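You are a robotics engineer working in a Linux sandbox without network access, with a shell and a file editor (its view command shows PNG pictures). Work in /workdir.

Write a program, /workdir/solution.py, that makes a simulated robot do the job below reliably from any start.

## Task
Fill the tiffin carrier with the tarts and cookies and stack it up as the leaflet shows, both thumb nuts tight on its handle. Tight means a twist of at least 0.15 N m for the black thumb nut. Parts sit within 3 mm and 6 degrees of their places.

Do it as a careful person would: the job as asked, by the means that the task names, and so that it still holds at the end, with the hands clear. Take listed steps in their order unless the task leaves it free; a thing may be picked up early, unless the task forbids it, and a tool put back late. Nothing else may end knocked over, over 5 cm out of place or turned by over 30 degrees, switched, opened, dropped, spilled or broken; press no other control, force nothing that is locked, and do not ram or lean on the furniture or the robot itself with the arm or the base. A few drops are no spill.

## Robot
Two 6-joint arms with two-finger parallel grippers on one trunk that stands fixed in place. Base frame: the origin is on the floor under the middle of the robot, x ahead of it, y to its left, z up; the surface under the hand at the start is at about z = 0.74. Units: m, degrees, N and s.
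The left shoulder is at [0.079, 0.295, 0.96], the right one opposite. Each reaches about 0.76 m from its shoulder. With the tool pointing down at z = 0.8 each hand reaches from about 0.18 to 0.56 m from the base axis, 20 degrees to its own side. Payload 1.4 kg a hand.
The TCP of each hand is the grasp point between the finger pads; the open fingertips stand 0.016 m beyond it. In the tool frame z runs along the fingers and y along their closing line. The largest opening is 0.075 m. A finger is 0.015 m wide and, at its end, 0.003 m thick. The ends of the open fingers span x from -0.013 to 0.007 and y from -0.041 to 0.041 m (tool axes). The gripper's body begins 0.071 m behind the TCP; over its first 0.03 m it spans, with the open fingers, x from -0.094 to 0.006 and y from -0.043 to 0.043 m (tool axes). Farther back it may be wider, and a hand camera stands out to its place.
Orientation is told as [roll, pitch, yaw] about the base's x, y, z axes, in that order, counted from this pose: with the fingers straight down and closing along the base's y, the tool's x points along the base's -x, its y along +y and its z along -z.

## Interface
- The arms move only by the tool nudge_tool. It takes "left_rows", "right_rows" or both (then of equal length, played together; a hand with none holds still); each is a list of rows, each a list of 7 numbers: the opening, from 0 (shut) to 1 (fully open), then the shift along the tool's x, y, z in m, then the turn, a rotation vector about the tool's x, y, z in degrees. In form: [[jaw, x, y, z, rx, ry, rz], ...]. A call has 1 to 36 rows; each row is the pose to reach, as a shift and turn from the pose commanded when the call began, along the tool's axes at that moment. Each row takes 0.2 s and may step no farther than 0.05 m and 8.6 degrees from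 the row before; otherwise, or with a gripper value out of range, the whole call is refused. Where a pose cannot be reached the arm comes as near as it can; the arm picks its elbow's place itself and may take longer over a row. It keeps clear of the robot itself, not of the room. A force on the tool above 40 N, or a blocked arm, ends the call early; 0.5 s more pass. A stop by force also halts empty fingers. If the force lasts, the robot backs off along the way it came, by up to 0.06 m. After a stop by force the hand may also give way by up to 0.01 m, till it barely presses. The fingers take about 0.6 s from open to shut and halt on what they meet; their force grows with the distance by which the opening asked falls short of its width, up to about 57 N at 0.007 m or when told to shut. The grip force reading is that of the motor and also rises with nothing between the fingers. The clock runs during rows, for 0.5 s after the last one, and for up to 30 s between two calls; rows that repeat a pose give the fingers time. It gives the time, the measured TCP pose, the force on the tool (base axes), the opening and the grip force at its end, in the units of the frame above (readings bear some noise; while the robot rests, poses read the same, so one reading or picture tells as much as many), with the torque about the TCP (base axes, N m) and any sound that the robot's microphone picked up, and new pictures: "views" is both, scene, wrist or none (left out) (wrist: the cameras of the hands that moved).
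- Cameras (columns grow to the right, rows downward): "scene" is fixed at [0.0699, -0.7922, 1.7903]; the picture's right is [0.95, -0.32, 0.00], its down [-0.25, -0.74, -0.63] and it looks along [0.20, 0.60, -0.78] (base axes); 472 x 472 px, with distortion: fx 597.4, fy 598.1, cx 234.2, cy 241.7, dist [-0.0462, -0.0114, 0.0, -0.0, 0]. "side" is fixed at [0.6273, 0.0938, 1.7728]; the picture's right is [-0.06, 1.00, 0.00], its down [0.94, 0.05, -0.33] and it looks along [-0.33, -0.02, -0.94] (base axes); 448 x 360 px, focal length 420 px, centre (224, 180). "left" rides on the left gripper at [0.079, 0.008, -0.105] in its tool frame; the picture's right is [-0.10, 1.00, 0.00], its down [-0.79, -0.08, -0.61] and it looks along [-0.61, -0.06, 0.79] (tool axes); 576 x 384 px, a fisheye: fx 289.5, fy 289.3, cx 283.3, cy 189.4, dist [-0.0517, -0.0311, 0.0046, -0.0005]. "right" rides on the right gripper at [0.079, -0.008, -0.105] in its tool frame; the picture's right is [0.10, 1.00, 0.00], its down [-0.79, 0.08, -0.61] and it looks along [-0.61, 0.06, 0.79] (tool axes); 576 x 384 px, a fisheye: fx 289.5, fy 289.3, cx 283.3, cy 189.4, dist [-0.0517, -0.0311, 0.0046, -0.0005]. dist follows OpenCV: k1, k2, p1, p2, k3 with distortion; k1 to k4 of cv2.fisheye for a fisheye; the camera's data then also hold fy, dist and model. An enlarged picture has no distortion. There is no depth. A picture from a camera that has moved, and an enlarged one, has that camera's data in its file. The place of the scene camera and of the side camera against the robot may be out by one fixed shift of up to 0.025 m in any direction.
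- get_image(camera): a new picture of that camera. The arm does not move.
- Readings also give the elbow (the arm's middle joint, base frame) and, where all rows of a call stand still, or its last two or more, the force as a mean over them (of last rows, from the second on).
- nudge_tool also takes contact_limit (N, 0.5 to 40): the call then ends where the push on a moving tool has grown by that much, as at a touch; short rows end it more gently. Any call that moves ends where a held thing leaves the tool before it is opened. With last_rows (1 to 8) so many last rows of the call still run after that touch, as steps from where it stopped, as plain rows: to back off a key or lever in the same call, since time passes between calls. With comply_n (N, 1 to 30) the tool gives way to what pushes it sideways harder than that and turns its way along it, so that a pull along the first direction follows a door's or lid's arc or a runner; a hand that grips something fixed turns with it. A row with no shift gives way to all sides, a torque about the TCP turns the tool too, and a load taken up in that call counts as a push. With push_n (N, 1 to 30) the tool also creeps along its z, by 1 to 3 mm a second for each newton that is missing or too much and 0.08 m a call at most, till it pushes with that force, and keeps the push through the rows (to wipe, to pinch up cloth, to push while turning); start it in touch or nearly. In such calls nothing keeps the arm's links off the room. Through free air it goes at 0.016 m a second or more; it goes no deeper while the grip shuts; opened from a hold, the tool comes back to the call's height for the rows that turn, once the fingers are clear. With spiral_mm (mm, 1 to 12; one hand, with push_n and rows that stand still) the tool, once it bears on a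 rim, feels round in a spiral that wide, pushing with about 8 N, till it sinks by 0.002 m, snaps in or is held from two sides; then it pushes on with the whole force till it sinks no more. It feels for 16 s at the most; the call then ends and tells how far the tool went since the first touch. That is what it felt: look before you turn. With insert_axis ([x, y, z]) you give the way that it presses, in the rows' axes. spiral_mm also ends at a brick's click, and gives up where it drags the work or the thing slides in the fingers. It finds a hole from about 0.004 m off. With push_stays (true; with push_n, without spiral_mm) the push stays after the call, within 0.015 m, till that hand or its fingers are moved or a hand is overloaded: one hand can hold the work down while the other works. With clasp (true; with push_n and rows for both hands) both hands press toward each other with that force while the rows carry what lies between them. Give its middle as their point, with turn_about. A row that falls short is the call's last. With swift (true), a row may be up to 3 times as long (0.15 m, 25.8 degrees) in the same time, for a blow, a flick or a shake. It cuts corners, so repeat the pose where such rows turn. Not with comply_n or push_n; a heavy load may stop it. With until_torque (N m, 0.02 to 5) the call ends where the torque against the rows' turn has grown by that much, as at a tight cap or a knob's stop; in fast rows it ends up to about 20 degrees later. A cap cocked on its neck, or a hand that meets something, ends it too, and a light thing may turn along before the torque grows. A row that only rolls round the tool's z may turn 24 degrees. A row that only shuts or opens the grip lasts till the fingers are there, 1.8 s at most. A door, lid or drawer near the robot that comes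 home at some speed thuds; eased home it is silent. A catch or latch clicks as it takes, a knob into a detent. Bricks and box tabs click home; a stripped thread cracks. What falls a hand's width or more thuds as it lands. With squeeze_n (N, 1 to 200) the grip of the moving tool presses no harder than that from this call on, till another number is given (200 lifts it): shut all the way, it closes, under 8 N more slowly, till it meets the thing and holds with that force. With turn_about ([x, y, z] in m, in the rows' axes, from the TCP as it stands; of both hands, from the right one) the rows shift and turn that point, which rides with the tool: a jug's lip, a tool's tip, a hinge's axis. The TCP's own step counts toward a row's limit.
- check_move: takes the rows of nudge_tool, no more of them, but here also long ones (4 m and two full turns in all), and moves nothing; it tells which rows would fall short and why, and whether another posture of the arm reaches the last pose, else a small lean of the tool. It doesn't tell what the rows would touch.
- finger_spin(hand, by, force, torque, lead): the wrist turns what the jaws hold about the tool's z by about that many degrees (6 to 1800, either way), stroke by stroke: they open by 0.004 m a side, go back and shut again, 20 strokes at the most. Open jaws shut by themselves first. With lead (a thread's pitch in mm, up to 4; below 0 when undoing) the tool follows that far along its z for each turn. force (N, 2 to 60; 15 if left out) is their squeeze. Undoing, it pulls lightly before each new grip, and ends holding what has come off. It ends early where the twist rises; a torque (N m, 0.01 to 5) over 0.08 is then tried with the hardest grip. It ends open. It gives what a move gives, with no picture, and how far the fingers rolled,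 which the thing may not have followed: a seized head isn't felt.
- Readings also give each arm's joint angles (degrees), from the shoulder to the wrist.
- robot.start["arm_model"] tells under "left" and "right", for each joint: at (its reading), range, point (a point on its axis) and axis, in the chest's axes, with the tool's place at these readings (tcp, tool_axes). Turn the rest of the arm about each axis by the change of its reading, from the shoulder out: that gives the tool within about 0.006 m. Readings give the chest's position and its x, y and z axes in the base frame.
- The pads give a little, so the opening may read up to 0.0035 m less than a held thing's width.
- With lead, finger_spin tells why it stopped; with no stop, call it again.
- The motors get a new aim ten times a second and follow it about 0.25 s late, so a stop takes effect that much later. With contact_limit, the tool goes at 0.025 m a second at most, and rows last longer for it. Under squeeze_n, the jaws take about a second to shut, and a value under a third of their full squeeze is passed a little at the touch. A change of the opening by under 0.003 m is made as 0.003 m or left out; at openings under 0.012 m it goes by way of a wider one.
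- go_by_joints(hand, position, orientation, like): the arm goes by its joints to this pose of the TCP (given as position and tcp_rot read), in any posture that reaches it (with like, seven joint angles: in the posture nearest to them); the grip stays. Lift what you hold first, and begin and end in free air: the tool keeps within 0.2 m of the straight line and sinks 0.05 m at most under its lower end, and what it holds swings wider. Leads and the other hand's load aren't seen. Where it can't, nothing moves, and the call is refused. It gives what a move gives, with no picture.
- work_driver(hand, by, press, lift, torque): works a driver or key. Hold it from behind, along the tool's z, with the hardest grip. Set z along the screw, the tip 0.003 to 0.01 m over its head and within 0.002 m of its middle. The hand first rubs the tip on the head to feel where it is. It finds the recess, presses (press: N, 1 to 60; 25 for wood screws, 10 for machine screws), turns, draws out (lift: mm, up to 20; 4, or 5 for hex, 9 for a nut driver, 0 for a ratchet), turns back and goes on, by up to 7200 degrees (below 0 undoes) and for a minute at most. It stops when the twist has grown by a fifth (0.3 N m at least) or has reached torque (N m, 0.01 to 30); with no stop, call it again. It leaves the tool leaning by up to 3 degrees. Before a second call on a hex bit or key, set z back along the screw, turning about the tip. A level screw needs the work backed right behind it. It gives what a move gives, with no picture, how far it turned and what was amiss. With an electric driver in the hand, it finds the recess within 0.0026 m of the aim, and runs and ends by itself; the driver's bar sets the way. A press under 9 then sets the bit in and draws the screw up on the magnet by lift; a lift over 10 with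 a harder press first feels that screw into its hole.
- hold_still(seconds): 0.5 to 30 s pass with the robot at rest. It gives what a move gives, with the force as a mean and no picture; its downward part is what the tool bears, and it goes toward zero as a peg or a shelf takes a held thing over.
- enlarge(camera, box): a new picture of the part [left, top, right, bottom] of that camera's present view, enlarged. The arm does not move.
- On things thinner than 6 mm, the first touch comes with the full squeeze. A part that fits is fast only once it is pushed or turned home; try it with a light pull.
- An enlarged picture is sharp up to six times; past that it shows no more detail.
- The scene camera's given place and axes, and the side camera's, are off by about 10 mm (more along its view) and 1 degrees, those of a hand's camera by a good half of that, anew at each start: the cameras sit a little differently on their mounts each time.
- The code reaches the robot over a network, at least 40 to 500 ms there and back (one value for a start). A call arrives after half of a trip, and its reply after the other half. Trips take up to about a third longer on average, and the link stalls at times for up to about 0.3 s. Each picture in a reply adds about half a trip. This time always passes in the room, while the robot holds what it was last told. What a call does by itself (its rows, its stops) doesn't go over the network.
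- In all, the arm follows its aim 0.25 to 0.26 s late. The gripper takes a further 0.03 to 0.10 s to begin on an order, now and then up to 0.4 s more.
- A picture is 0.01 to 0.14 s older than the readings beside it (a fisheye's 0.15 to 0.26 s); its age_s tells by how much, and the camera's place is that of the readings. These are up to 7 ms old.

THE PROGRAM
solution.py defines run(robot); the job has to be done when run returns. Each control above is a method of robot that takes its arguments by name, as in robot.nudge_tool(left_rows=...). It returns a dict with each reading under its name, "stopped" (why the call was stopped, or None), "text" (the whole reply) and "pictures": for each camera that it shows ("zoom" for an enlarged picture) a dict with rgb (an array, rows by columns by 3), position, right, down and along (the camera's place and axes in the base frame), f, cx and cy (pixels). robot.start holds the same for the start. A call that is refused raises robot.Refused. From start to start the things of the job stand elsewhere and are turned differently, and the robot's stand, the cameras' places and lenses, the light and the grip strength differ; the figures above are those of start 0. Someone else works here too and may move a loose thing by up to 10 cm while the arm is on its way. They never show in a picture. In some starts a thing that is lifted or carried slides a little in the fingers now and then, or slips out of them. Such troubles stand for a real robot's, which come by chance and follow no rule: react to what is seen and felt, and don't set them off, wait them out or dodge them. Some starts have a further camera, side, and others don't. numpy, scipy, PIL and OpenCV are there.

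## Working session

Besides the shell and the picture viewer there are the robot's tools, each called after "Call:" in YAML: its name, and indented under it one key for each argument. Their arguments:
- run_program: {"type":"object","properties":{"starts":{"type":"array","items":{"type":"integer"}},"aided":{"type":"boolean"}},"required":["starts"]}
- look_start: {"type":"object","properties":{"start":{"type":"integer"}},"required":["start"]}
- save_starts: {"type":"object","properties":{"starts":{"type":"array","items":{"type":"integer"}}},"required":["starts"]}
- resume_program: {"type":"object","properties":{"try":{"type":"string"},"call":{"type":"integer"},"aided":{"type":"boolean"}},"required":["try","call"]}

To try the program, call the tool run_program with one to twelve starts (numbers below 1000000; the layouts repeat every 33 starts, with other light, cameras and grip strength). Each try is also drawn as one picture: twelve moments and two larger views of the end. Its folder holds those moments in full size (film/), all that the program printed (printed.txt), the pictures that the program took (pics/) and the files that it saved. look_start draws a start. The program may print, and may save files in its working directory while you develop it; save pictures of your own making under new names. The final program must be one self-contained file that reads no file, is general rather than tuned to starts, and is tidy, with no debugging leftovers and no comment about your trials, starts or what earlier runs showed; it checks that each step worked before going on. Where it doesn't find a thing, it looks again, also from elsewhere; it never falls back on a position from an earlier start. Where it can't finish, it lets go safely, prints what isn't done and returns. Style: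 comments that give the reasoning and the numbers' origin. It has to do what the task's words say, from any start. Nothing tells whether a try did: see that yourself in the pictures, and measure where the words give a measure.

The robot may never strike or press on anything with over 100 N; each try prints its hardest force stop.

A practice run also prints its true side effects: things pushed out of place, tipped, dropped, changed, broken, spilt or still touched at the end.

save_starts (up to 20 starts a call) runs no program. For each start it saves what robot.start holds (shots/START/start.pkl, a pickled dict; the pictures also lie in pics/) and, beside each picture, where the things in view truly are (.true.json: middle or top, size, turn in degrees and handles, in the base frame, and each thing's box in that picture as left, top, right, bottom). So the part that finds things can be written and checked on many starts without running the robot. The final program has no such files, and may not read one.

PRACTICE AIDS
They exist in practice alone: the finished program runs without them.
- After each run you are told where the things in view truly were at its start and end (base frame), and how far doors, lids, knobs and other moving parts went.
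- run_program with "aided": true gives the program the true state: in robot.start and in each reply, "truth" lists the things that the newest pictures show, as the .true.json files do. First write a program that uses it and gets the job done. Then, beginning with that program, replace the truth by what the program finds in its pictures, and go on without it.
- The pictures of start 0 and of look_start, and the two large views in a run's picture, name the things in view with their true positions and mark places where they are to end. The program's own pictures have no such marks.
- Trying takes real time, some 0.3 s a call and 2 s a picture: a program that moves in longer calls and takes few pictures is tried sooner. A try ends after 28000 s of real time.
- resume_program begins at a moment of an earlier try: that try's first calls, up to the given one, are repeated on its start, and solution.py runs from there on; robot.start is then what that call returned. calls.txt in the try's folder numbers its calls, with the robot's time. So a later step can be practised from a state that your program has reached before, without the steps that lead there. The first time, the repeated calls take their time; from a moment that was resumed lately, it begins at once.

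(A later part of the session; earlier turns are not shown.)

```bash
cd /workdir && wc -l src/* && cat build.sh && cat src/i_hand.py
```

```text
   124 src/a_geom.py
   215 src/b_shapes.py
   251 src/c_view.py
   230 src/d_arm.py
   118 src/e_grasp.py
   498 src/f_find.py
   157 src/g_room.py
    98 src/h_plan.py
   225 src/i_hand.py
   165 src/j_job.py
   214 src/k_nuts.py
    90 src/l_run.py
  2385 total
#!/bin/bash
# build.sh [dev files...]: solution.py = src/*.py + the given development files
cd /workdir; cat src/*.py "$@" > solution.py; python -c "import ast;ast.parse(open('/workdir/solution.py').read())"


# ---------------------------------------------------------------------------------------------
# Picking up and setting down, each step checked by eye.
# ---------------------------------------------------------------------------------------------
SEEN = 0.35  # true fits have edges under 0.5 to 0.9 of their outline, false ones under less than 0.3


def refit(thing, view, spread, steps, others=(), least=SEEN):
    """Fit the thing to the view (spread in mm and degrees); it stays as it was if the view doesn't bear it out."""
    T, support = fit(thing, [view], np.multiply(spread, [MM, MM, MM, 1, 1, 1]), others, steps)
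    if support > least:
        thing.T = T
    return support > least


def squashed(arm):
    """The pastry in the hand: it is as narrow as the opening along the closing line, and else keeps its shape."""
    pastry, way = arm.load, arm.held[1, :3]
    squash = np.eye(4)
    squash[:3, :3] -= max(1 - arm.width / arm.grasp.width, 0) * np.outer(way, way)
    squash[:2] *= 0.987 if pastry.name == "pineapple" else 1  # as measured, this kind is a little narrower
    return Thing(pastry.name, pastry.kind, pastry.T, Shape(Placed(pastry.shape.solids[0], squash)))


class Handler(Planner):
    def refit_standing(self, thing, view, others=None):
        """Refit a part that stands where it was last seen; from another posture it seems up to 8 mm off, in height too."""
        others = others or self.neighbours(thing, view)
        if not thing.small:
            thing.T = levelled(thing.T) if lean(thing.T) < 4 else thing.T
            return any(refit(thing, view, [k * 5, k * 5, k * 4, 0.7, 0.7, 3], steps_around(view, thing.middle, k * 9 * MM, k * 9 * MM, MM, 4.5), others)
                       for k in (1, 2))
        steps = steps_around(view, thing.middle, 12 * MM, 6 * MM, MM)
        if lean(thing.T) > 9:
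            return refit(thing, view, [4, 4, 4, 3, 3, 3], steps, others)
        thing.T = levelled(thing.T)
        if self.in_carrier(thing):  # there the carrier, in the same picture, tells the floor's height
            thing.T[2, 3] = self.floor_under(thing)
            return refit(thing, view, [5, 5, 0.3, 0.5, 0.5, 0.5], grid(span(9 * MM, MM), span(9 * MM, MM), [0], [0], [0], [0]), others)
        return refit(thing, view, [4, 4, 4, 1, 1, 1], steps, others)

    def look_at_carrier(self, arm, thing):
        """A view of a thing with the carrier's parts at about its height; the carrier is refitted to it."""
        points = self.carrier.balls()[:, :3]
        below = np.maximum(thing.middle[2] - points[:, 2], points[:, 2] - thing.middle[2] + 0.01)
        view = arm.look(np.r_[thing.corners(8 * MM), points[below < max(below.min() + 0.02, 0.045)]])
        before, inside = self.carrier.T, [t for t in self.loose if t is not arm.load and self.in_carrier(t)]
        if not self.refit_standing(self.carrier, view):
            raise Lost("the carrier is not at its place")
        for part in inside:
            part.T = self.carrier.T @ inv(before) @ part.T
        return view

    def look_at_part(self, arm, thing):
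        """Refit a standing part to a new picture, and tell whether it is there."""
        inside = thing.small and self.in_carrier(thing)
        return self.refit_standing(thing, self.look_at_carrier(arm, thing) if inside else arm.look(thing.corners(10 * MM)))

    def inspect(self, arm, thing):
        """Find out what a part is and how it lies, if need be from further sides; forget it if there is none."""
        found, viewpoints = [], self.viewpoints(thing.middle)
        judge, least = (examine, 0.3) if thing.small else (examine_large, 0.45)
        while arm:
            view = arm.look(thing.corners(14 * MM))
            found.append(judge(thing, view, self.neighbours(thing, view)))
            seen, score, lead = max(found, key=lambda f: f[1] + min(f[2], 0.15))
            if score > 0.5 and lead > 0.08 or len(found) == (3 if score > least - 0.05 else 2):
                break
            last = arm.T[:3, 1]
            arm, pose = next((found for found in viewpoints if found[1][:3, 1] @ last < 0.8), (None, None))
            if arm:
                self.go(arm, pose, OPEN)
        if score > least:
            # One that seems sunk into the table has been taken for farther off than it is.
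            seen = max(seen, resting(seen, TABLE - 2 * MM), key=lambda t: t.T[2, 3])
            thing.name, thing.T, thing.examined, thing.doubt = seen.name, seen.T, True, 0.0
            return
        self.loose.remove(thing)
        self.mirages.append(thing.middle[:2])
        if thing.doubt < SURE:
            raise Lost("the %s is not at its place" % thing.name)

    def pick(self, thing, move):
        """Take the thing up. Gives False, with nothing touched, if a look calls for a new plan."""
        arm, grasp = move.arm, move.grasp
        thing.T = move.start
        self.go(arm, lifted(thing.T @ grasp.T, HOVER), self.opening_for(thing, grasp))
        if not thing.examined:
            self.inspect(arm, thing)
            return False
        for height in (CLOSE, 0.0):
            if not self.look_at_part(arm, thing):
                arm.follow([lifted(arm.T, HOVER - CLOSE)])
                thing.examined = False
                return False
            goal = lifted(thing.T @ grasp.T, height)
            if not arm.follow([goal], pace=0.01, rest=0, shake=True):
                raise Failed("the hand met something over the %s" % thing.name)
            arm.settle(goal, within=2.5 * MM if height else 1.4 * MM)
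        if thing.small:
            self.look_at_part(arm, thing)  # its size tells best how far off it is, and a grip spoils that
        arm.grasp, arm.origin, arm.looks = grasp, thing.T, 1
        arm.grip(0, squeeze_n=SQUEEZE.get(thing.kind, 200))
        if not arm.holds():
            arm.grip(self.opening_for(thing, grasp))
            raise Failed("the fingers did not close on the %s" % thing.name)
        arm.load, arm.held = thing, inv(arm.T) @ thing.T
        arm.follow([lifted(arm.T, HOVER)], pace=0.012)
        self.check_load(arm, arm.look(thing.corners(10 * MM)))
        return True

    def check_load(self, arm, view):
        """See that the part is in the hand, and how; where something hides it, the fingers still feel it."""
        if not arm.holds():
            raise Lost("the %s is no longer in the hand" % arm.load.name)
        if not self.refit_load(arm, view, 6 * MM):
            self.refit_load(arm, view, 12 * MM)

    def refit_load(self, arm, view, reach):
        """Find the part in the hand, where it may have slid by up to reach."""
        thing = arm.load
        seen = squashed(arm) if thing.kind == "pastry" else thing.at(thing.T)
        spin = {"pastry": 6, "nut": 0.5}.get(thing.kind, 3)
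        steps = steps_around(view, thing.middle, reach, 6 * MM, MM, 0 if thing.small else 3)
        if not refit(seen, view, [3, 3, 3, spin, spin, spin], steps, self.neighbours(thing, view)):
            return False
        if thing.small:
            # Its tilt is seen too roughly to steer by, and its distance is told only by its size. For a pastry the
            # mean of all looks is taken; a nut, whose sides the fingers hide, keeps the distance it had before the grip.
            arm.looks += 1
            d, sight = seen.middle - thing.middle, unit(thing.middle - view.eye)
            seen.T = shift(*(d - (d @ sight) * sight * (1 - (thing.kind == "pastry") / arm.looks))) @ thing.T
        thing.T, arm.held = seen.T, inv(arm.T) @ seen.T
        return True

    def let_go(self, arm):
        """Open the fingers no wider than it takes, and rise."""
        arm.load = None
        arm.grip(arm.grasp.parting)
        if arm.width < arm.grasp.parting - 1.5 * MM:  # spread against a tier's walls, they would take it along
            arm.grip(min(arm.width, arm.grasp.parting - 3 * MM))
        arm.follow([lifted(arm.T, HOVER)], pace=0.01, rest=0, shake=True)

    def put_down(self, arm, place):
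        """Set the part in the hand on the table, having seen that the place is still bare."""
        thing = arm.load
        self.go(arm, raised(place, HOVER) @ inv(arm.held))
        view = arm.look(np.r_[thing.corners(8 * MM), thing.at(place).corners(15 * MM)])
        self.check_load(arm, view)
        points = ground(0)[footprint([thing.at(place)], 6 * MM) & self.bare]
        for other in self.things():
            points = points[~other.shape.hides(apply(inv(other.T), points), apply(inv(other.T), view.eye))]
        points = points[sees_well(view, points)]
        # A part that has come there would colour over 200 square mm.
        if len(points) and (norm(tint_at(view, points)[:, :2]) > 0.2).sum() * CELL ** 2 > 200 * MM ** 2:
            self.bare = self.bare & ~footprint([thing.at(place)], 0)
            raise Lost("something lies where the %s was to go" % thing.name)
        # The hand's height is known to some 5 mm here. A small part had better fall by that than be pressed by it.
        arm.follow([raised(place, 3 * MM * thing.small) @ inv(arm.held)], pace=0.008, rest=2)
        self.let_go(arm)
        thing.T, thing.examined = place, not thing.small

    def set_aside(self, thing, move):
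        """Make a move from one place on the table to another."""
        if not self.pick(thing, move):
            thing.examined = True
            raise Lost("the %s is not at its place" % thing.name)
        self.put_down(move.arm, move.end)

    def choose(self, name, awkward=()):
        """The part of this name to be taken next, or else the small part most likely to have been misnamed."""
        named = [t for t in self.loose if t.name == name]
        if named:
            return min(named, key=lambda t: (not self.in_carrier(t), t in awkward, not t.examined, t.doubt))
        doubtful = [t for t in self.loose if t.small and not t.examined and t.doubt > SURE / 2 and name not in LARGE]
        if not doubtful:
            raise Lost("no %s is to be seen" % name)
        return max(doubtful, key=lambda t: t.doubt)

    def next_move(self, thing, places, rise):
        """The next move of a part on its way to one of these places in the carrier, and whether that gets it there."""
        if self.in_carrier(thing):
            places = sorted(places, key=lambda place: norm(pos(self.carrier.T @ place) - pos(thing.T)))[:1]
        takes = self.takes(thing, thing.T)
        ends = np.concatenate([self.carrier.T @ place @ SYMMETRIES[thing.kind] for place in places])
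        direct = self.best_move(thing, takes, ends, rise)
        if not thing.examined and takes:
            return direct if direct.arm else takes[0], False
        if direct.cost > 17 + 20 * self.in_carrier(thing):  # two easy moves and the trouble of the second cost about that much
            aside = self.move_aside(thing, takes, ends, rise)
            if aside.cost + 7 < direct.cost:
                return aside, False
        return direct, True

    def make_room(self, thing):
        """The nearest loose part that may be in the way of a hand going for the thing, and a move that takes it away."""
        for other in sorted(self.loose, key=lambda t: norm(t.middle - thing.middle))[1:]:
            if norm(other.middle - thing.middle) < 0.15 and other.doubt < SURE:
                move = self.move_aside(other, self.takes(other, other.T))
                if move.arm:
                    return other, move
        raise Failed("no hand can bring the %s to its place" % thing.name)

    def fetch(self, name, places, rise):
        """Take up a part of this name so that it can go to one of these places in the carrier; gives the arm and the place."""
        awkward = []
        for _ in range(16):
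            thing, carrier = self.choose(name, awkward), self.carrier.T
            move, last = self.next_move(thing, places, rise)
            if not move.arm and thing.doubt >= SURE:
                self.loose.remove(thing)
                continue
            if not move.arm and thing not in awkward:
                awkward.append(thing)  # taking the others first may clear the way to it
                continue
            if not move.arm:
                (thing, move), last = self.make_room(thing), False
            if self.pick(thing, move):
                if last:
                    return move.arm, inv(carrier) @ move.end
                self.put_down(move.arm, move.end)
        raise Failed("the %s could not be taken" % name)
```

```bash
cd /workdir && cat src/j_job.py src/e_grasp.py
```

```text
# ---------------------------------------------------------------------------------------------
# The job.
# ---------------------------------------------------------------------------------------------
HOLES = {"tier": 21 * MM, "lid": 0.0, "handle": 0.0, "nut": 0.0}  # how high up on a part its holes begin
BERTH = 13 * MM  # a part is brought over the carrier so high above what it could strike
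IN_PLACE = 2.2 * MM  # the task's 3 mm, less twice the error of a fit


def stack_on(shape, kind, T):
    return Shape(*shape.solids, *[Placed(solid, T) for solid in SHAPES[kind].solids])


class Stacker(Handler):
    def __init__(self, robot):
        super().__init__(robot)
        self.filled = 0  # how many tiers have been seen to be rightly filled
        self.rounds = 0  # how often the open tier has been found wanting

    def look_at_work(self, arm):
        """Find the part in the hand and the carrier in one picture, so that the arm's errors cancel between them."""
        self.check_load(arm, self.look_at_carrier(arm, arm.load))

    def aim(self, arm, place, height=0.0):
        """The tool pose that brings the part in the hand height over its place in the carrier."""
        return self.carrier.T @ raised(place, height) @ inv(arm.held)

    def misses(self, thing, place):
        """By how much each of the part's holes is off its rod's tip, in the carrier's frame."""
        holes = np.array([[ROD_X * s, 0, HOLES[thing.kind]] for s in ((0,) if thing.small else SIDES)])
        return apply(inv(self.carrier.T) @ thing.T, holes) - np.c_[apply(place, holes)[:, :2], np.full(len(holes), ROD_TOP)]

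    def hover(self, arm, place, height):
        """Bring the part in the hand straight over its place; the arm gets there up to 8 mm off, and its camera tells how."""
        self.go(arm, self.aim(arm, place, height))
        self.look_at_work(arm)
        arm.settle(self.aim(arm, place, height), within=1.5 * MM, tries=2)

    def thread(self, arm, place):
        """Get the part's holes over the tips of the rods."""
        thing = arm.load
        tips = ROD_TOP - HOLES[thing.kind] - place[2, 3]
        self.hover(arm, place, ROD_TOP - place[2, 3] + BERTH)
        # How far off a nut is from the camera is the least sure, so after a miss it is tried nearer and farther.
        sight = unit((thing.middle - pos(arm.T @ arm.mount)) @ self.carrier.T[:3, :3] * [1, 1, 0])
        for attempt, beyond in enumerate((0, 2.5, -2.5, 0, 5, -5, 7.5, -7.5)):
            goal = shift(*sight * beyond * MM * thing.small) @ place
            arm.follow([self.aim(arm, goal, tips + 3 * MM)], pace=0.008, rest=0, shake=True)
            for _ in range(3):
                arm.settle(self.aim(arm, goal, tips + 3 * MM), within=0.6 * MM, tries=2)
                self.look_at_work(arm)
                if norm(self.misses(thing, goal)[:, :2]).max() < 0.9 * MM:
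                    break
            # Press 7 mm past the tips: friction swallows 2, and the rest would take 6 N. A circling that dies away finds a hole just missed.
            radius = 3 * MM if thing.small else min(attempt, 2) * MM
            start, d = arm.T, gap(thing.T, self.carrier.T @ raised(goal, tips - 7 * MM))[:3]
            circles = radius * np.r_[0, 0, 0.6, np.linspace(1, 0.15, 16 if radius else 2), 0]
            arm.play_poses(start, [shift(*d * min(1, (k + 1) / 3)) @ shift(r * math.cos(1.1 * k), r * math.sin(1.1 * k)) @ start
                                   for k, r in enumerate(circles)])
            self.look_at_work(arm)
            if self.misses(thing, goal)[:, 2].max() < -2 * MM:
                # A part that is on the rods follows a little farther; one that only seemed so stays behind or slips aside.
                arm.press(4 * MM)
                d[2] -= 4 * MM
                self.look_at_work(arm)
                misses = self.misses(thing, goal)
                if misses[:, 2].max() < -5 * MM and norm(misses[:, :2]).max() < 4 * MM:
                    return
            arm.press(d[2])
        raise Failed("the %s would not go onto the rods" % thing.name)

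    def stack(self, name):
        """Put a tier, the lid or the handle on."""
        arm, place = self.fetch(name, [shift(z=LEVELS[name])], ROD_TOP - LEVELS[name] + BERTH)
        thing = arm.load
        self.thread(arm, place)
        for _ in range(4):
            arm.follow([self.aim(arm, place, 2 * MM)], pace=0.006, contact_limit=12)
            self.look_at_work(arm)
            if (inv(self.carrier.T) @ thing.T)[2, 3] < LEVELS[name] + 5 * MM:
                break
        arm.follow([self.aim(arm, place, -1.5 * MM)], pace=0.004)
        self.let_go(arm)
        self.loose = [t for t in self.loose if t.name != name]
        self.check_stacked(arm, name)

    def check_stacked(self, arm, name):
        """See that this part lies in its place on the carrier, and count it as part of the carrier."""
        place = shift(z=LEVELS[name])
        thing = Thing(name, KINDS[name], self.carrier.T @ place)
        view = arm.look(np.r_[thing.corners(10 * MM), thing.at(self.carrier.T).corners()])
        whole = Thing("base", "base", self.carrier.T, stack_on(self.carrier.shape, thing.kind, place))
        refit(whole, view, [4, 4, 4, 0.7, 0.7, 2], steps_around(view, whole.middle, 5 * MM, 6 * MM, MM, 1.5))
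        self.carrier.T, thing.T = whole.T, whole.T @ place
        refit(self.carrier, view, [1, 1, 2, 0.3, 0.3, 0.5], None, [thing])
        # The tier under it lends some of its edges to a part that isn't there, so the bar is higher than elsewhere.
        seen = refit(thing, view, [1, 1, 4, 2, 2, 1], grid([0], [0], span(12 * MM, MM), [0], [0], [0]), [self.carrier], 0.46)
        d = gap(self.carrier.T @ place, thing.T)
        if not seen or norm(d[:3]) > 3 * MM or norm(d[3:]) > 3:
            raise Failed("the %s does not sit in its place" % thing.name)
        self.stacked.append(name)
        self.carrier.shape, self.filling = whole.shape, []

    def compartments(self):
        return [raised(T, LEVELS[self.stacked[-1]]) for T in COMPARTMENTS]

    def put_in(self, name):
        """Put one pastry into the open tier."""
        free = [T for T in self.compartments() if all(norm(pos(T) - pos(other)) > 0.015 for other in self.filling)]
        height = TIER_HEIGHT - TIER_FLOOR + BERTH
        arm, place = self.fetch(name, free, height)
        thing = arm.load
        self.hover(arm, place, height)
        # It is let go just over the floor, since pressing it down would shift it in the light grip.
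        arm.follow([self.aim(arm, place, 2.5 * MM)], pace=0.008, rest=0, shake=True)
        for _ in range(3):
            arm.settle(self.aim(arm, place, 2 * MM), within=0.6 * MM, tries=2)
            self.look_at_work(arm)
            if norm(gap(thing.T, self.carrier.T @ place)[:2]) < 0.8 * MM:
                break
        else:
            arm.settle(self.aim(arm, place, 2 * MM), within=0.6 * MM, tries=2)
        self.let_go(arm)
        thing.T = self.carrier.T @ place
        if self.look_at_part(arm, thing):
            self.filling.append(inv(self.carrier.T) @ thing.T)
            self.loose.remove(thing)
        else:
            self.review()

    def review(self):
        """Look into the open tier from above. A pastry that is off its place counts as loose again."""
        places, found, name = self.compartments(), {}, PASTRIES[len(self.stacked) - 1]
        self.loose = [t for t in self.loose if not self.in_carrier(t)]
        tier = Thing("tier", "tier", raised(self.carrier.T, LEVELS[self.stacked[-1]]))
        for _, (arm, pose) in zip(range(3), self.viewpoints(tier.middle)):
            self.go(arm, pose, OPEN)
            self.look_at_carrier(arm, tier)
            for k, place in enumerate(places):
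                upright = Thing(name, "pastry", self.carrier.T @ place)
                view = arm.look(upright.corners(12 * MM))
                seen, score, lead = examine(upright, view, [self.carrier])
                if lead < 0.1:  # from straight above, a chocolate tart looks much the same either way up
                    seen = upright
                if score > max(0.3, found.get(k, (0,))[0]) and self.refit_standing(seen, view, [self.carrier]):
                    found[k] = score, inv(self.carrier.T) @ seen.T
            if sum(score > 0.45 for score, _ in found.values()) >= max(len(self.filling), 1):
                break
        # Each round of setting straight may disturb another pastry, so the bar comes down toward the task's own.
        allowed, self.filling = min(IN_PLACE + 0.25 * MM * self.rounds, 2.8 * MM), []
        for k, (_, T) in found.items():
            if lean(T) < 6 and norm(pos(T) - pos(places[k])) < allowed:
                self.filling.append(T)
            else:
                self.loose.append(Thing(name, "pastry", self.carrier.T @ T))
                self.loose[-1].examined = True
        self.filled = len(self.stacked) - (len(self.filling) < 4)

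    def fill(self, name):
        """A piece of work on the open tier: the next pastry, or the check of all four."""
        if len(self.filling) < 4:
            return self.put_in(name)
        self.review()
        self.rounds = self.rounds + 1 if len(self.filling) < 4 else 0
        if self.rounds > 6:
            raise Failed("the %s pastries do not all sit in their places" % name)
# ---------------------------------------------------------------------------------------------
# Grasps, and how well an arm can make them.
# ---------------------------------------------------------------------------------------------
class Grasp:
    """The tool's pose in a part's frame, with the pads' point depth (mm) behind the tips at point (mm)."""

    def __init__(self, point, yaw, tilt, depth, width, spare, roll=0.0, cost=0.0):
        self.T = tool(np.array(point) * MM, yaw, tilt, roll) @ shift(z=depth * MM - TIP[2])
        self.width, self.opening = width * MM, min(OPEN, (width + spare) * MM)
        self.parting = (width + spare / 2) * MM  # enough to let go
        self.cost = cost


def righting(z, width):
    """Grasps from every side, for a small part that lies on its side or on its head."""
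    return [Grasp((0, 0, z), 0, tilt, depth, width, 12, cost=cost)
            for tilt in range(-180, 180, 5) if abs(tilt - 15) > 35 for depth, cost in ((5.5, 1), (3.5, 2.5))]


def stretching(width):
    """Grasps with the flattest hand whose camera stays off the table, for a small part at the end of the reach.

    The tips get as far beyond the part's middle as they can; short of it, only friction keeps the part between them.
    """
    return [Grasp(turn(z=yaw)[:3, :3] @ [beyond, 0, z], yaw, tilt, 0, width, 12, cost=cost) for yaw in (-5, 0, 5)
            for tilt, z, beyond, cost in ((50, 11, 3.5, 6), (55, 15, 4, 11), (55, 15, 1.5, 21), (55, 15, -1, 33),
                                          (55, 15, -3.5, 47), (55, 15, -6.5, 63), (55, 15, -9.5, 80))]


TILTS = (0, 10, 20, 26, 32, 37, 42, 47)  # at 55 degrees the camera is down on the table
BACK_TILTS = (-30, -20, -10)  # the other way, the fingers' roots are down on it at 37
GRASPS = {
    # The bare base is light enough to be carried by the top of a rod.
    "base": [Grasp((ROD_X / MM, 0, 105), yaw, tilt, 5, 6, 22, cost=abs(abs(yaw) - 90) / 45)
             for yaw in (-135, -110, -90, -70, 70, 90, 110, 135, 180) for tilt in TILTS],
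    # A tier is pinched by a divider, clear of the crossing one, with the tips' lower corner 1 mm over the floor.
    "tier": [Grasp(turn(z=yaw)[:3, :3] @ [along, 0, 5 + 5.5 * math.sin(math.radians(tilt))], yaw, tilt, 0, 3, 16)
             for yaw in (0, 90) for tilt in TILTS for along in (-15, 19) if along < 0 or tilt >= 20]
            # Its wall gives a worse hold, but one that can be had farther off.
            + [Grasp(turn(z=yaw)[:3, :3] @ [0, 54.5 * side, 24], yaw, tilt, 4, 3, 16, cost=tilt / 6)
               for yaw in range(-60, 61, 15) for side in SIDES for tilt in (40, 47, 52, 57)],
    "lid": [Grasp((0, 0, 19.5), yaw, tilt, 7, 19.6, 16) for yaw in range(0, 180, 15) for tilt in TILTS],
    # A handle that lies on its side is taken from the way of its grip; turned up, it has the hand leaning back.
    "handle": [Grasp((0, 0, 47), 90, tilt, 10, 57.6, 16) for tilt in TILTS]
              + [Grasp((0, 0, 47), 90, tilt, 4, 57.6, 16, cost=8) for tilt in (-42, -50, -58)]
              + [Grasp((0, 0, 49.5), 0, tilt, 8, 18, 16, cost=0.5) for tilt in TILTS],
    "nut": [Grasp((0, 0, 12), 0, tilt, 6, 23.7, 14) for tilt in BACK_TILTS + TILTS] + stretching(23.7) + righting(11.5, 23.7),
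    # A pastry is held by the rim of its cup. The cup's wall leans by 8 degrees, so the hand may, too.
    "pastry": [Grasp((0, 0, 13.4), 0, tilt, 5.5, 29.4, 12, roll, cost=abs(roll) / 20 + 2 * (tilt < -20))
               for tilt in BACK_TILTS + TILTS for roll in (-8, 0, 8)] + stretching(29.4) + righting(12, 29.4),
}
# A pastry keeps a dent from about 7 N on. A set squeeze is passed at the touch; measured, that is least near 1.8 N.
SQUEEZE = {"nut": 30, "pastry": 1.8}  # any other part gets 200 N, which lifts the limit
ROUND = np.array([turn(z=yaw) for yaw in range(0, 360, 15)])
SYMMETRIES = {kind: ROUND if kind in ("nut", "pastry") else ROUND[::12] for kind in SHAPES}
SLIMMEST = tool([0, 0, 0], 0, 20)[2, :3]  # the tool's direction along which the fingers taper evenly
# The robot's own body with the margin that check_move keeps: the beam, and a column under each shoulder.
BODY = np.concatenate([np.c_[centres, np.full(len(centres), radius)] for centres, radius in (
    (grid([0.155], span(0.55, 0.01), np.linspace(0.807, 0.84, 4)), 0.01),
    (grid(np.arange(0.03, 0.15, 0.02), span(0.56, 0.02), [0.835]), 0.015),
    (grid([0.06], [-0.3, 0.3], np.arange(0.85, 1.06, 0.03)), 0.055))])


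def near_balls(balls, point, reach=0.27):
    return balls[(norm(balls[:, :3] - point) < reach) & (balls[:, 2] + balls[:, 3] > point[2] - 0.03)]


def in_sight(eye, point, balls):
    """Whether nothing but a tier's wall or a low neighbour stands between the eye and a point."""
    balls = balls[(balls[:, 2] > point[2] + 0.025) | (norm(balls[:, :3] - point) > 0.08)]
    way = point - eye
    along = np.clip((balls[:, :3] - eye) @ way / (way @ way), 0, 1)
    return (norm(balls[:, :3] - eye - along[:, None] * way) > balls[:, 3] + along * 0.012).all()


def slant_cost(poses):
    """On the carrier a small part is steered by a look down on it, which fails as the camera's line of sight flattens."""
    return (np.maximum(np.degrees(np.arccos(poses[:, 2, :3] @ unit(CAMERA))) - 55, 0) / 4.5) ** 2


def best_pose(arm, poses, opening, balls, lift, extra=0.0, watched=None, most=np.inf):
    """The cost and the index of the cheapest of these tool poses; the cost grows as room, reach and sight run out.

    The hand comes down from lift above, and has to see the point watched, or else what lies between its fingers.
    Poses that cost more than most are passed over.
    """
    hand = Gripper.at(opening)
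    above = hand.lowest(poses) > TABLE
    if not above.any():
        return np.inf, None
    high = lifted(poses, lift)
    angles, high_angles, margin = arm.angles_for(poses), arm.angles_for(high), np.minimum(arm.margin(poses), arm.margin(high))
    costs = extra + (np.maximum(16 - margin, 0) / 12) ** 2 + ((angles[:, 4] - 90) / 45) ** 2 + (angles[:, 5] / 130) ** 2
    # Under some 35 degrees of bend the elbow creeps, and the hand is a centimetre from where it is read.
    costs += (np.maximum(46 - np.minimum(angles, high_angles)[:, 2], 0) / 5.5) ** 2
    costs += 2 * (1 - poses[:, 2, :3] @ SLIMMEST) + 0.4 * np.minimum(abs(angles - arm.angles).max(1) / 40, 1)
    costs += sum(30 * (np.minimum(abs(angles - snag), abs(high_angles - snag)).max(1) < 8) for snag in arm.snags)
    costs[(margin < 0) | ~above] = np.inf
    best = np.inf, None
    for i in np.argsort(costs):
        if costs[i] >= most:
            break
        T, room = poses[i], hand.clearance(poses[i], balls)
        if T[0, 3] < BEAM_FACE + 0.22:  # on its way down the camera has to get past the beam
            room = min(room, *(hand.clearance(lifted(T, h), BODY) for h in (0.025, 0.05, 0.075, 0.1)))
        cost = costs[i] + (max(7 * MM - room, 0) / (2.5 * MM)) ** 2 + 40 * (room < -MM)  # grazing is the last resort
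        if room > -3 * MM and cost < most:
            # Only the fingertips are steered by eye, so what stands farther from them gets twice the berth.
            beyond = balls[(norm(balls[:, :3] - pos(T)) > 0.05) & (balls[:, 0] > BEAM_FACE)]
            cost += (max(14 * MM - hand.clearance(T, beyond), 0) / (5 * MM)) ** 2
            point = pos(T) if watched is None else watched
            for eye in (pos(lifted(T, h) @ arm.mount) for h in (min(lift, 0.045), 0.0)):
                cost += 6 * (not in_sight(eye, point, balls)) + 30 * (not past_beam(eye, point))
            if cost < most:
                best, most = (cost, i), cost
    return best
```

```bash
cd /workdir && cat src/d_arm.py src/g_room.py
```

```text
# ---------------------------------------------------------------------------------------------
# The arms.
# ---------------------------------------------------------------------------------------------
JOINTS = [0, 1, 3, 4, 5, 6]  # the third of the seven readings is no joint on this arm
BENT_ELBOW = 20.0  # the elbow reads 14 degrees when straight; near that it is slow to answer
FRICTION = np.array([0.2, 0.3, 0.22, 0.22, 0.22, 0.22])  # degrees that each joint trails its aim by, as read
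# A sway of the aims that dies away leaves each joint in the middle of that band; with these signs the
# joints' sways mostly cancel at the fingers.
SHAKE = np.outer([0.5, -0.5, 0.4, -0.35, 0.3, -0.25, 0.2, -0.1, 0], [1, 1, -1, 1, 1, 1])


class Kinematics:
    """A waist, three parallel pitch joints, a wrist swing and a roll; the last two axes meet."""

    def __init__(self, model, chest):
        self.at = np.array(model["at"], float)[JOINTS]
        self.limits = np.array(model["range"], float)[JOINTS]
        self.limits[2, 0] = BENT_ELBOW
        self.points = points = np.array(model["point"], float)[JOINTS] + chest
        self.axes = unit(np.array(model["axis"], float)[JOINTS])
        self.home = shift(*(np.array(model["tcp"]) + chest))
        self.home[:3, :3] = Rotation.from_matrix(np.array(model["tool_axes"]).T).as_matrix()
        self.waist = points[0]
        wrist = points[5] + self.axes[5] * ((points[4] - points[5]) @ self.axes[5])
        self.wrist = apply(inv(self.home), wrist)
        out = np.cross(self.axes[1], UP)
        shoulder, elbow, bend, end = (complex((p - self.waist) @ out, p[2]) for p in (*points[1:4], wrist))
        self.shoulder, self.links = shoulder, (abs(elbow - shoulder), abs(bend - elbow), abs(end - bend))
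        self.signs = np.sign([self.axes[0, 2], -1, 1, 1, self.axes[4] @ out, -self.axes[5, 2]])
        self.zero = np.zeros(6)
        self.zero = self.solve(self.home) - self.at

    def forward(self, angles):
        T = np.eye(4)
        for point, axis, angle in zip(self.points, self.axes, angles - self.at):
            joint = turn(*axis * angle)
            joint[:3, 3] = point - joint[:3, :3] @ point
            T = T @ joint
        return T @ self.home

    def solve(self, T):
        """The joint angles, elbow up, for one tool pose or many; out of reach the arm is straight."""
        x, y, fingers = T[..., :3, 0], T[..., :3, 1], T[..., :3, 2]
        wrist = T[..., :3, :3] @ self.wrist + T[..., :3, 3]
        level = (wrist - self.waist) * [1, 1, 0]
        out = unit(level)
        left = np.cross(UP, out)
        swing_axis = unit(np.cross(fingers, left))
        pitch = np.arctan2(fingers[..., 2], dot(fingers, out))  # the last link points the way the fingers do
        upper, fore, last = self.links
        reach = norm(level) + 1j * wrist[..., 2] - last * np.exp(1j * pitch) - self.shoulder
        elbow = np.arccos(np.clip((abs(reach) ** 2 - upper ** 2 - fore ** 2) / (2 * upper * fore), -1, 1))
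        rise = np.angle(reach) + np.arctan2(fore * np.sin(elbow), upper + fore * np.cos(elbow))
        angles = [np.arctan2(out[..., 1], out[..., 0]), rise, elbow, rise - elbow - pitch,
                  np.arcsin(dot(fingers, left)), np.arctan2(dot(y, swing_axis), -dot(x, swing_axis))]
        return np.degrees(np.stack(angles, -1)) * self.signs - self.zero


class Arm:
    """One arm with its gripper and its camera. Its poses are true ones, as far as it is calibrated."""

    def __init__(self, robot, side):
        self.robot, self.side = robot, side
        self.kin = Kinematics(robot.start["arm_model"][side], np.array(robot.start["chest position"]))
        self.load = self.held = None  # the part in the hand, and its pose in the tool frame
        self.grasp = self.origin = None  # how it was taken, and from where
        self.looks = 0  # how often it has been seen there
        self.take(robot.start)
        self.opening = OPEN
        self.lead = np.zeros(6)  # how far each joint's aim is ahead of the joint
        self.snags = []  # postures that it could not get to
        self.lens = View(robot.start["pictures"][side], np.eye(4))
        self.mount = self.told_mount = inv(self.read) @ reported_camera(robot.start["pictures"][side])
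        self.set_errors(np.zeros(9))

    def set_errors(self, errors):
        """Six errors of the joints' readings, and the error of the tool's place in the start posture."""
        self.errors = errors
        self.offset = shift(*(errors[6:] + pos(self.kin.home) - pos(self.kin.forward(self.kin.at + errors[:6]))))

    def find_mount(self, pictures):
        """The camera sits up to a centimetre off its told place; the fingers' outline in its pictures tells how."""
        sides = [FINGER_CORNERS * [1, s, 1] + [0, s * self.width / 2, 0] for s in SIDES]
        lines = [line(corners[a], corners[b]) for corners in sides for a, b in FINGER_EDGES]
        outline = tuple(np.concatenate(part) for part in zip(*lines))
        seen = [(View(picture, self.told_mount), outline) for picture in pictures]
        eye, still = pos(self.told_mount), np.eye(4)
        steps = steps_around(seen[0][0], TIP, 15 * MM, 15 * MM, MM)
        spread = np.array([5 * MM] * 3 + [0.35] * 3)
        tries = [refine(shift(*d[:3]), seen, still, spread, eye, (2, 2, 1.4, 1, 1, 0.7, 0.7))
                 for d, _ in search(still, seen, eye, steps, 0.7 * MM)]
        self.mount = inv(max(tries, key=lambda t: t[1])[0]) @ self.told_mount

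    def take(self, reply):
        self.read = shift(*reply[self.side + "_position"]) @ TOOL_DOWN
        self.read[:3, :3] = Rotation.from_euler("xyz", reply[self.side + "_tcp_rot"], degrees=True).as_matrix() @ self.read[:3, :3]
        self.width = reply[self.side + "_grip_width"]
        self.reply = reply
        self.take_angles(self.kin.solve(self.read))

    def take_angles(self, angles):
        self.angles = angles
        if self.load:
            self.load.T = self.T @ self.held

    def pose_at(self, angles):
        return self.offset @ self.kin.forward(angles + self.errors[:6])

    def angles_for(self, T):
        return self.kin.solve(inv(self.offset) @ T) - self.errors[:6]

    @property
    def T(self):
        return self.pose_at(self.angles)

    def spare(self, T):
        """Degrees that each joint has to spare at T (one pose or many); those of a nearly straight elbow count for less."""
        angles = self.angles_for(T)
        return np.minimum((angles - self.kin.limits[:, 0]) * [1, 1, 0.6, 1, 1, 1], self.kin.limits[:, 1] - angles)

    def margin(self, T):
        return self.spare(T).min(-1)

    def within_reach(self, T, margin=8.0):
        """T, moved to or from the waist as far as shoulder and elbow need for this margin, and turned as far as the wrist does."""
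        out = unit((pos(T) - self.kin.waist) * [1, 1, 0])
        poses = np.array([shift(*out * d) @ T for d in sorted(span(0.15, 0.005), key=abs)])
        angles = self.angles_for(poses[np.minimum(self.spare(poses)[:, 1:3].min(1), margin).argmax()])
        return self.pose_at(np.clip(angles, *(self.kin.limits + [margin, -margin]).T))

    def call(self, name, **arguments):
        reply = getattr(self.robot, name)(**arguments)
        self.take(reply)
        return reply

    def play(self, steps, **options):
        """Play rows, given as poses relative to the tool; tells whether they ran to their end."""
        rows = [[self.opening / OPEN, *pos(S), *Rotation.from_matrix(S[:3, :3]).as_rotvec(degrees=True)] for S in steps]
        reply = self.call("nudge_tool", **{self.side + "_rows": np.round(rows, 6).tolist()}, **options)
        if self.load and "left the tool" in (reply["stopped"] or ""):
            raise Lost("the %s slipped in the fingers" % self.load.name)
        return not reply["stopped"]

    def follow(self, path, pace=0.03, rest=1, shake=False, **options):
        """Go through the poses at up to pace (m) a row, setting out and arriving gently.

        Rows are reckoned from the measured pose, so whatever the soft joints fell short by is made up.
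        """
        path = [self.T, *path]
        gaps = [gap(a, b) for a, b in zip(path, path[1:])]
        rows = np.cumsum([0] + [max(norm(d[:3]) / pace, norm(d[3:]) / 7, 1e-6) for d in gaps])
        count = math.ceil(rows[-1] + min(2.4, 2 * rows[-1]))
        strides = [min(1, 0.3 * (k + 1), 0.3 * (count - k)) for k in range(count)]
        angles = self.angles
        push = np.clip(abs(self.angles_for(path[-1]) - angles) / FRICTION - 1, 0, 1)  # small moves would overshoot
        aims = [self.kin.forward(angles + self.lead)]
        for at in np.cumsum(strides) / sum(strides) * rows[-1]:
            i = min(np.searchsorted(rows, at) - 1, len(gaps) - 1)
            before, angles = angles, self.angles_for(nudged(path[i], gaps[i] * (at - rows[i]) / (rows[i + 1] - rows[i])))
            # A joint that turns back stays put until its aim has crossed the band of its friction.
            self.lead = np.clip(self.lead + push * (angles - before), -FRICTION, FRICTION)
            aims.append(self.kin.forward(angles + self.lead))
        if shake:
            aims += [self.kin.forward(angles + sway) for sway in SHAKE]
        aims += aims[-1:] * rest
        done = all(self.play([inv(aims[i]) @ T for T in aims[i + 1:i + 37]], **options) for i in range(0, len(aims) - 1, 36))
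        self.lead = np.zeros(6) if shake else np.clip(self.lead + angles - self.angles, -FRICTION, FRICTION)
        return done

    def settle(self, T, within=0.5 * MM, tries=4):
        """Close the last millimetres to T, which friction and sag leave."""
        for _ in range(tries):
            d = gap(self.T @ shift(*TIP), T @ shift(*TIP))
            if norm(d[:3]) < within and norm(d[3:]) < 0.5:
                break
            self.follow([T], rest=0, shake=True)
            self.confirm(T, 9 * MM)

    def confirm(self, T, within):
        """Make sure that the hand has got to T; going on against what stopped it would only press harder."""
        if norm(pos(self.T) - pos(T)) > within:
            self.snags.append(self.angles_for(T))
            raise Failed("the %s hand fell short of its goal" % self.side)

    def play_poses(self, start, poses, **options):
        """Move the aim as from start through the poses; unlike follow, this keeps up any push that is on."""
        aims = [self.kin.forward(angles) for angles in self.angles_for(np.array([start, *poses]))]
        return self.play([inv(aims[0]) @ T for T in aims[1:]], **options)

    def press(self, depth):
        """Lower the aim by depth, so that the hand bears on what it meets; a depth below 0 takes that back."""
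        self.play_poses(self.T, [raised(self.T, -depth * k / 4) for k in range(1, 5)])

    def grip(self, opening, **options):
        self.opening = opening
        self.play([np.eye(4)] * 3, **options)

    def holds(self):
        """Whether the part keeps the shut fingers apart; they give, and so does a pastry."""
        return 0.4 * self.grasp.width < self.width < self.grasp.width + 3 * MM

    def picture(self):
        return self.robot.get_image(camera=self.side)["pictures"][self.side]

    def look(self, around):
        """A view from this hand's camera, enlarged to the points around.

        A picture is older than the readings beside it, so it is taken again if the arm was still creeping.
        """
        self.lens.T = self.T @ self.mount
        u = np.clip(self.lens.project(around), 0, self.lens.size - 1)
        middle, half = (u.min(0) + u.max(0)) / 2, max(np.ptp(u, axis=0).max() / 2, 40)
        box = np.r_[np.maximum(middle - half, 0), np.minimum(middle + half, self.lens.size)].astype(int).tolist()
        for _ in range(4):
            before, view = pos(self.T), self.view_of(self.robot.enlarge(camera=self.side, box=box)["pictures"]["zoom"], self.width)
            self.take_angles(view.angles)
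            if norm(pos(self.T) - before) < 0.6 * MM:
                break
        return view

    def view_of(self, picture, opening):
        angles = self.kin.solve(reported_camera(picture) @ inv(self.told_mount))
        T = self.pose_at(angles)
        view = View(picture, T @ self.mount)
        view.arm, view.angles = self, angles
        for piece in Gripper.at(opening).seen:
            view.block(apply(T, piece))
        return view


# ---------------------------------------------------------------------------------------------
# What stands where, and the ways through it.
# ---------------------------------------------------------------------------------------------
# Where the left hand looks from (point, yaw, tilt); the right one mirrors it. Together they show each
# place within reach at least twice, over the height of the finished carrier, from postures of all kinds.
LOOKOUTS = (((0.24, 0.28, 0.96), 0, 0), ((0.25, 0.07, 0.96), -10, 0), ((0.28, 0.2, 0.96), 0, -15), ((0.40, 0.10, 0.96), 30, 5),
            ((0.48, 0.08, 1.0), -40, 25), ((0.40, 0.35, 0.96), -60, 0), ((0.48, 0.28, 1.02), 0, 20), ((0.48, 0.36, 0.96), 55, 15))
REST = (0.2, 0.47, 0.97), 50, 0
LARGE = (*TIERS, "lid", "handle")
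KINDS = {name: "tier" if name in TIERS else name for name in LARGE}
# Where each part's underside comes to lie, above the base's.
LEVELS = {name: z * MM for name, z in zip((*LARGE, "nut"), (8, 38, 68, 97.6, 105.3, 112))}
SURE = 0.2  # a small part's doubt stays under this unless it lies oddly


class Room:
    def __init__(self, robot):
        self.arms = [Arm(robot, side) for side in ("left", "right")]
        self.carrier = None  # the base with all that is stacked on it
        self.stacked = []  # the names of those parts
        self.filling = []  # the poses, in the carrier's frame, of the pastries in the open tier
        self.loose = []
        self.mirages = []  # places where a part seemed to be, and a close look showed none
        self.falls = {}  # by name, the places over which parts slipped out of a hand
        self.clutter, self.board, self.bare = np.zeros((0, 4)), None, None

    def other(self, arm):
        return self.arms[1 - self.arms.index(arm)]

    def things(self, but=None):
        filling = [Thing("filling", "pastry", self.carrier.T @ T) for T in self.filling]
        return [t for t in (self.carrier, *self.loose, *filling) if t and t is not but]

    def balls(self, but=None):
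        return np.concatenate([BODY, self.clutter] + [t.balls() for t in self.things(but)])

    def neighbours(self, thing, view):
        """The things that may hide a piece of this one in the view."""
        sight = line(view.eye, thing.middle)[0]
        return [t for t in self.things(thing) if norm(sight - t.middle).min() < t.shape.radius + thing.shape.radius]

    def in_carrier(self, thing):
        return thing is not self.carrier and norm((thing.middle - pos(self.carrier.T))[:2]) < 50 * MM

    def floor_under(self, thing):
        if self.in_carrier(thing) and self.stacked and self.stacked[-1] in TIERS:
            return self.carrier.T[2, 3] + LEVELS[self.stacked[-1]] + TIER_FLOOR
        return TABLE + BOARD_HEIGHT * self.board[cell_of(thing.middle)]

    @staticmethod
    def own_pose(arm, point, yaw, tilt):
        side = 1 if arm.side == "left" else -1
        return tool(np.multiply(point, [1, side, 1]), yaw * side, tilt)

    def way_to(self, arm, goal, opening, berth):
        """Three legs of poses: straight up, across by the joints at the least height that is clear, and straight down."""
        start, load, balls = arm.T, arm.load, self.balls(arm.load)
        balls[len(BODY):, 3] += berth
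        hands = {Gripper.at(arm.width), Gripper.at(arm.width if load else opening)}

        def clear(T):
            if any(hand.lowest(T) < TABLE + 0.02 or hand.clearance(T, near_balls(balls, pos(T))) < 0.012 for hand in hands):
                return False
            if not load:
                return True
            there = load.at(T @ arm.held)
            under, own = balls[norm(balls[:, :2] - there.middle[:2]) < load.shape.radius + 0.015 + berth], there.balls()
            return (under[:, 2] + under[:, 3]).max(initial=TABLE) + 0.012 < (own[:, 2] - own[:, 3]).min()

        for height in np.arange(min(start[2, 3], goal[2, 3]), 1.1, 0.015):
            up, down = ([arm.within_reach(lifted(T, h), min(arm.margin(T) + h / 0.01, 8))
                         for h in np.arange(0, max(height - T[2, 3], 0) + 0.01, 0.015)] for T in (start, goal))
            a, b = arm.angles_for(up[-1]), arm.angles_for(down[-1])
            across = [arm.pose_at(angles) for angles in np.linspace(a, b, 2 + int(abs(b - a).max() / 2.5))]
            if all(map(clear, across)):
                return up[1:], across[1:], down[-2::-1]

    def route(self, arm, goal, opening):
        """Go to goal leg by leg, since the arm cuts corners. It sags on the way, so things get 12 mm more berth if they can."""
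        legs = self.way_to(arm, goal, opening, 0.012) or self.way_to(arm, goal, opening, 0.0)
        if not legs:
            raise Failed("there is no clear way for the %s hand" % arm.side)
        for k, leg in enumerate(legs):
            last = not any(legs[k + 1:])
            if leg and not arm.follow(leg[:-1] + [goal] if last else leg, rest=0, shake=last):
                raise Failed("the %s hand was stopped on its way: %s" % (arm.side, arm.reply["stopped"]))
            arm.opening = opening  # the fingers spread only once they are up

    def go(self, arm, goal, opening=None):
        """Go to goal with the other hand out of the way, and have the fingers at this opening there."""
        self.park(self.other(arm))
        d, opening = gap(arm.T, goal), opening or arm.opening
        if norm(d[:3]) < 0.012 and norm(d[3:]) < 10:
            arm.opening = opening
            arm.follow([goal], rest=0, shake=True)
        else:
            self.route(arm, goal, opening)
        arm.confirm(goal, 0.02)

    def park(self, arm):
        rest = self.own_pose(arm, *REST)
        if norm(pos(rest) - pos(arm.T)) > 0.03:
            self.route(arm, rest, arm.opening)

    def tour(self, sway):
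        """A picture from each lookout; sway shifts them all, for another look."""
        pictures = []
        for arm in self.arms:
            for point, yaw, tilt in LOOKOUTS:
                self.go(arm, arm.within_reach(self.own_pose(arm, np.add(point, [0, 0.04 * sway, 0]), yaw + 20 * sway, tilt)), OPEN)
                pictures.append((arm, arm.picture()))
        return pictures

    def first_survey(self):
        """Calibrate the cameras and the arms, and find everything."""
        pictures = []
        for sway in (0, 1, -1):
            pictures += self.tour(sway)
            for arm in self.arms:
                arm.find_mount([picture for owner, picture in pictures if owner is arm])
                arm.set_errors(np.zeros(9))
            views = [arm.view_of(picture, OPEN) for arm, picture in pictures]
            align_views(self.arms, views)
            found = find_things(views, ("base", *LARGE))
            if sum(not t.small for t in found) == 6:
                break
        sure = [t for t in found if t.doubt < SURE]
        if not any(t.name == "base" for t in sure):
            raise Failed("the carrier's base is not to be seen")
        adjust(self.arms, views, sure)
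        self.carrier = next(t for t in found if t.name == "base")
        self.clutter, self.board, self.bare = find_clutter(views, sure)
        self.take_stock([t for t in found if t is not self.carrier])

    def survey(self, sway):
        """Find again all that stands on the table."""
        views = [arm.view_of(picture, OPEN) for arm, picture in self.tour(sway)]
        top = LEVELS[(*LARGE, "nut")[min(len(self.stacked), 3)]]
        for carrier in find_again(self.carrier, top, views):
            self.carrier.T = min(carrier.T @ SYMMETRIES["base"], key=lambda T: norm(gap(T, self.carrier.T)[3:]))
        wanted = [name for name in LARGE if name not in self.stacked]
        self.take_stock(find_things(views, wanted, [self.carrier], self.falls.get("handle")))

    def take_stock(self, found):
        for thing in found:
            thing.doubt += any(norm(thing.middle[:2] - xy) < 0.01 for xy in self.mirages)
            if thing.small:
                thing.T = flat([*pos(thing.T)[:2], self.floor_under(thing)])
        # The carrier may hide a part from the lookouts, so one that was there is kept in mind till a close look rules it out.
        for known in self.loose:
            again = any(norm(t.middle - known.middle) < (0.02 if known.small else 0.2 * (t.name == known.name)) for t in found)
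            if known.doubt <= SURE and not again and not self.in_carrier(known):
                known.doubt = SURE
                found.append(known)
        self.loose = found
```

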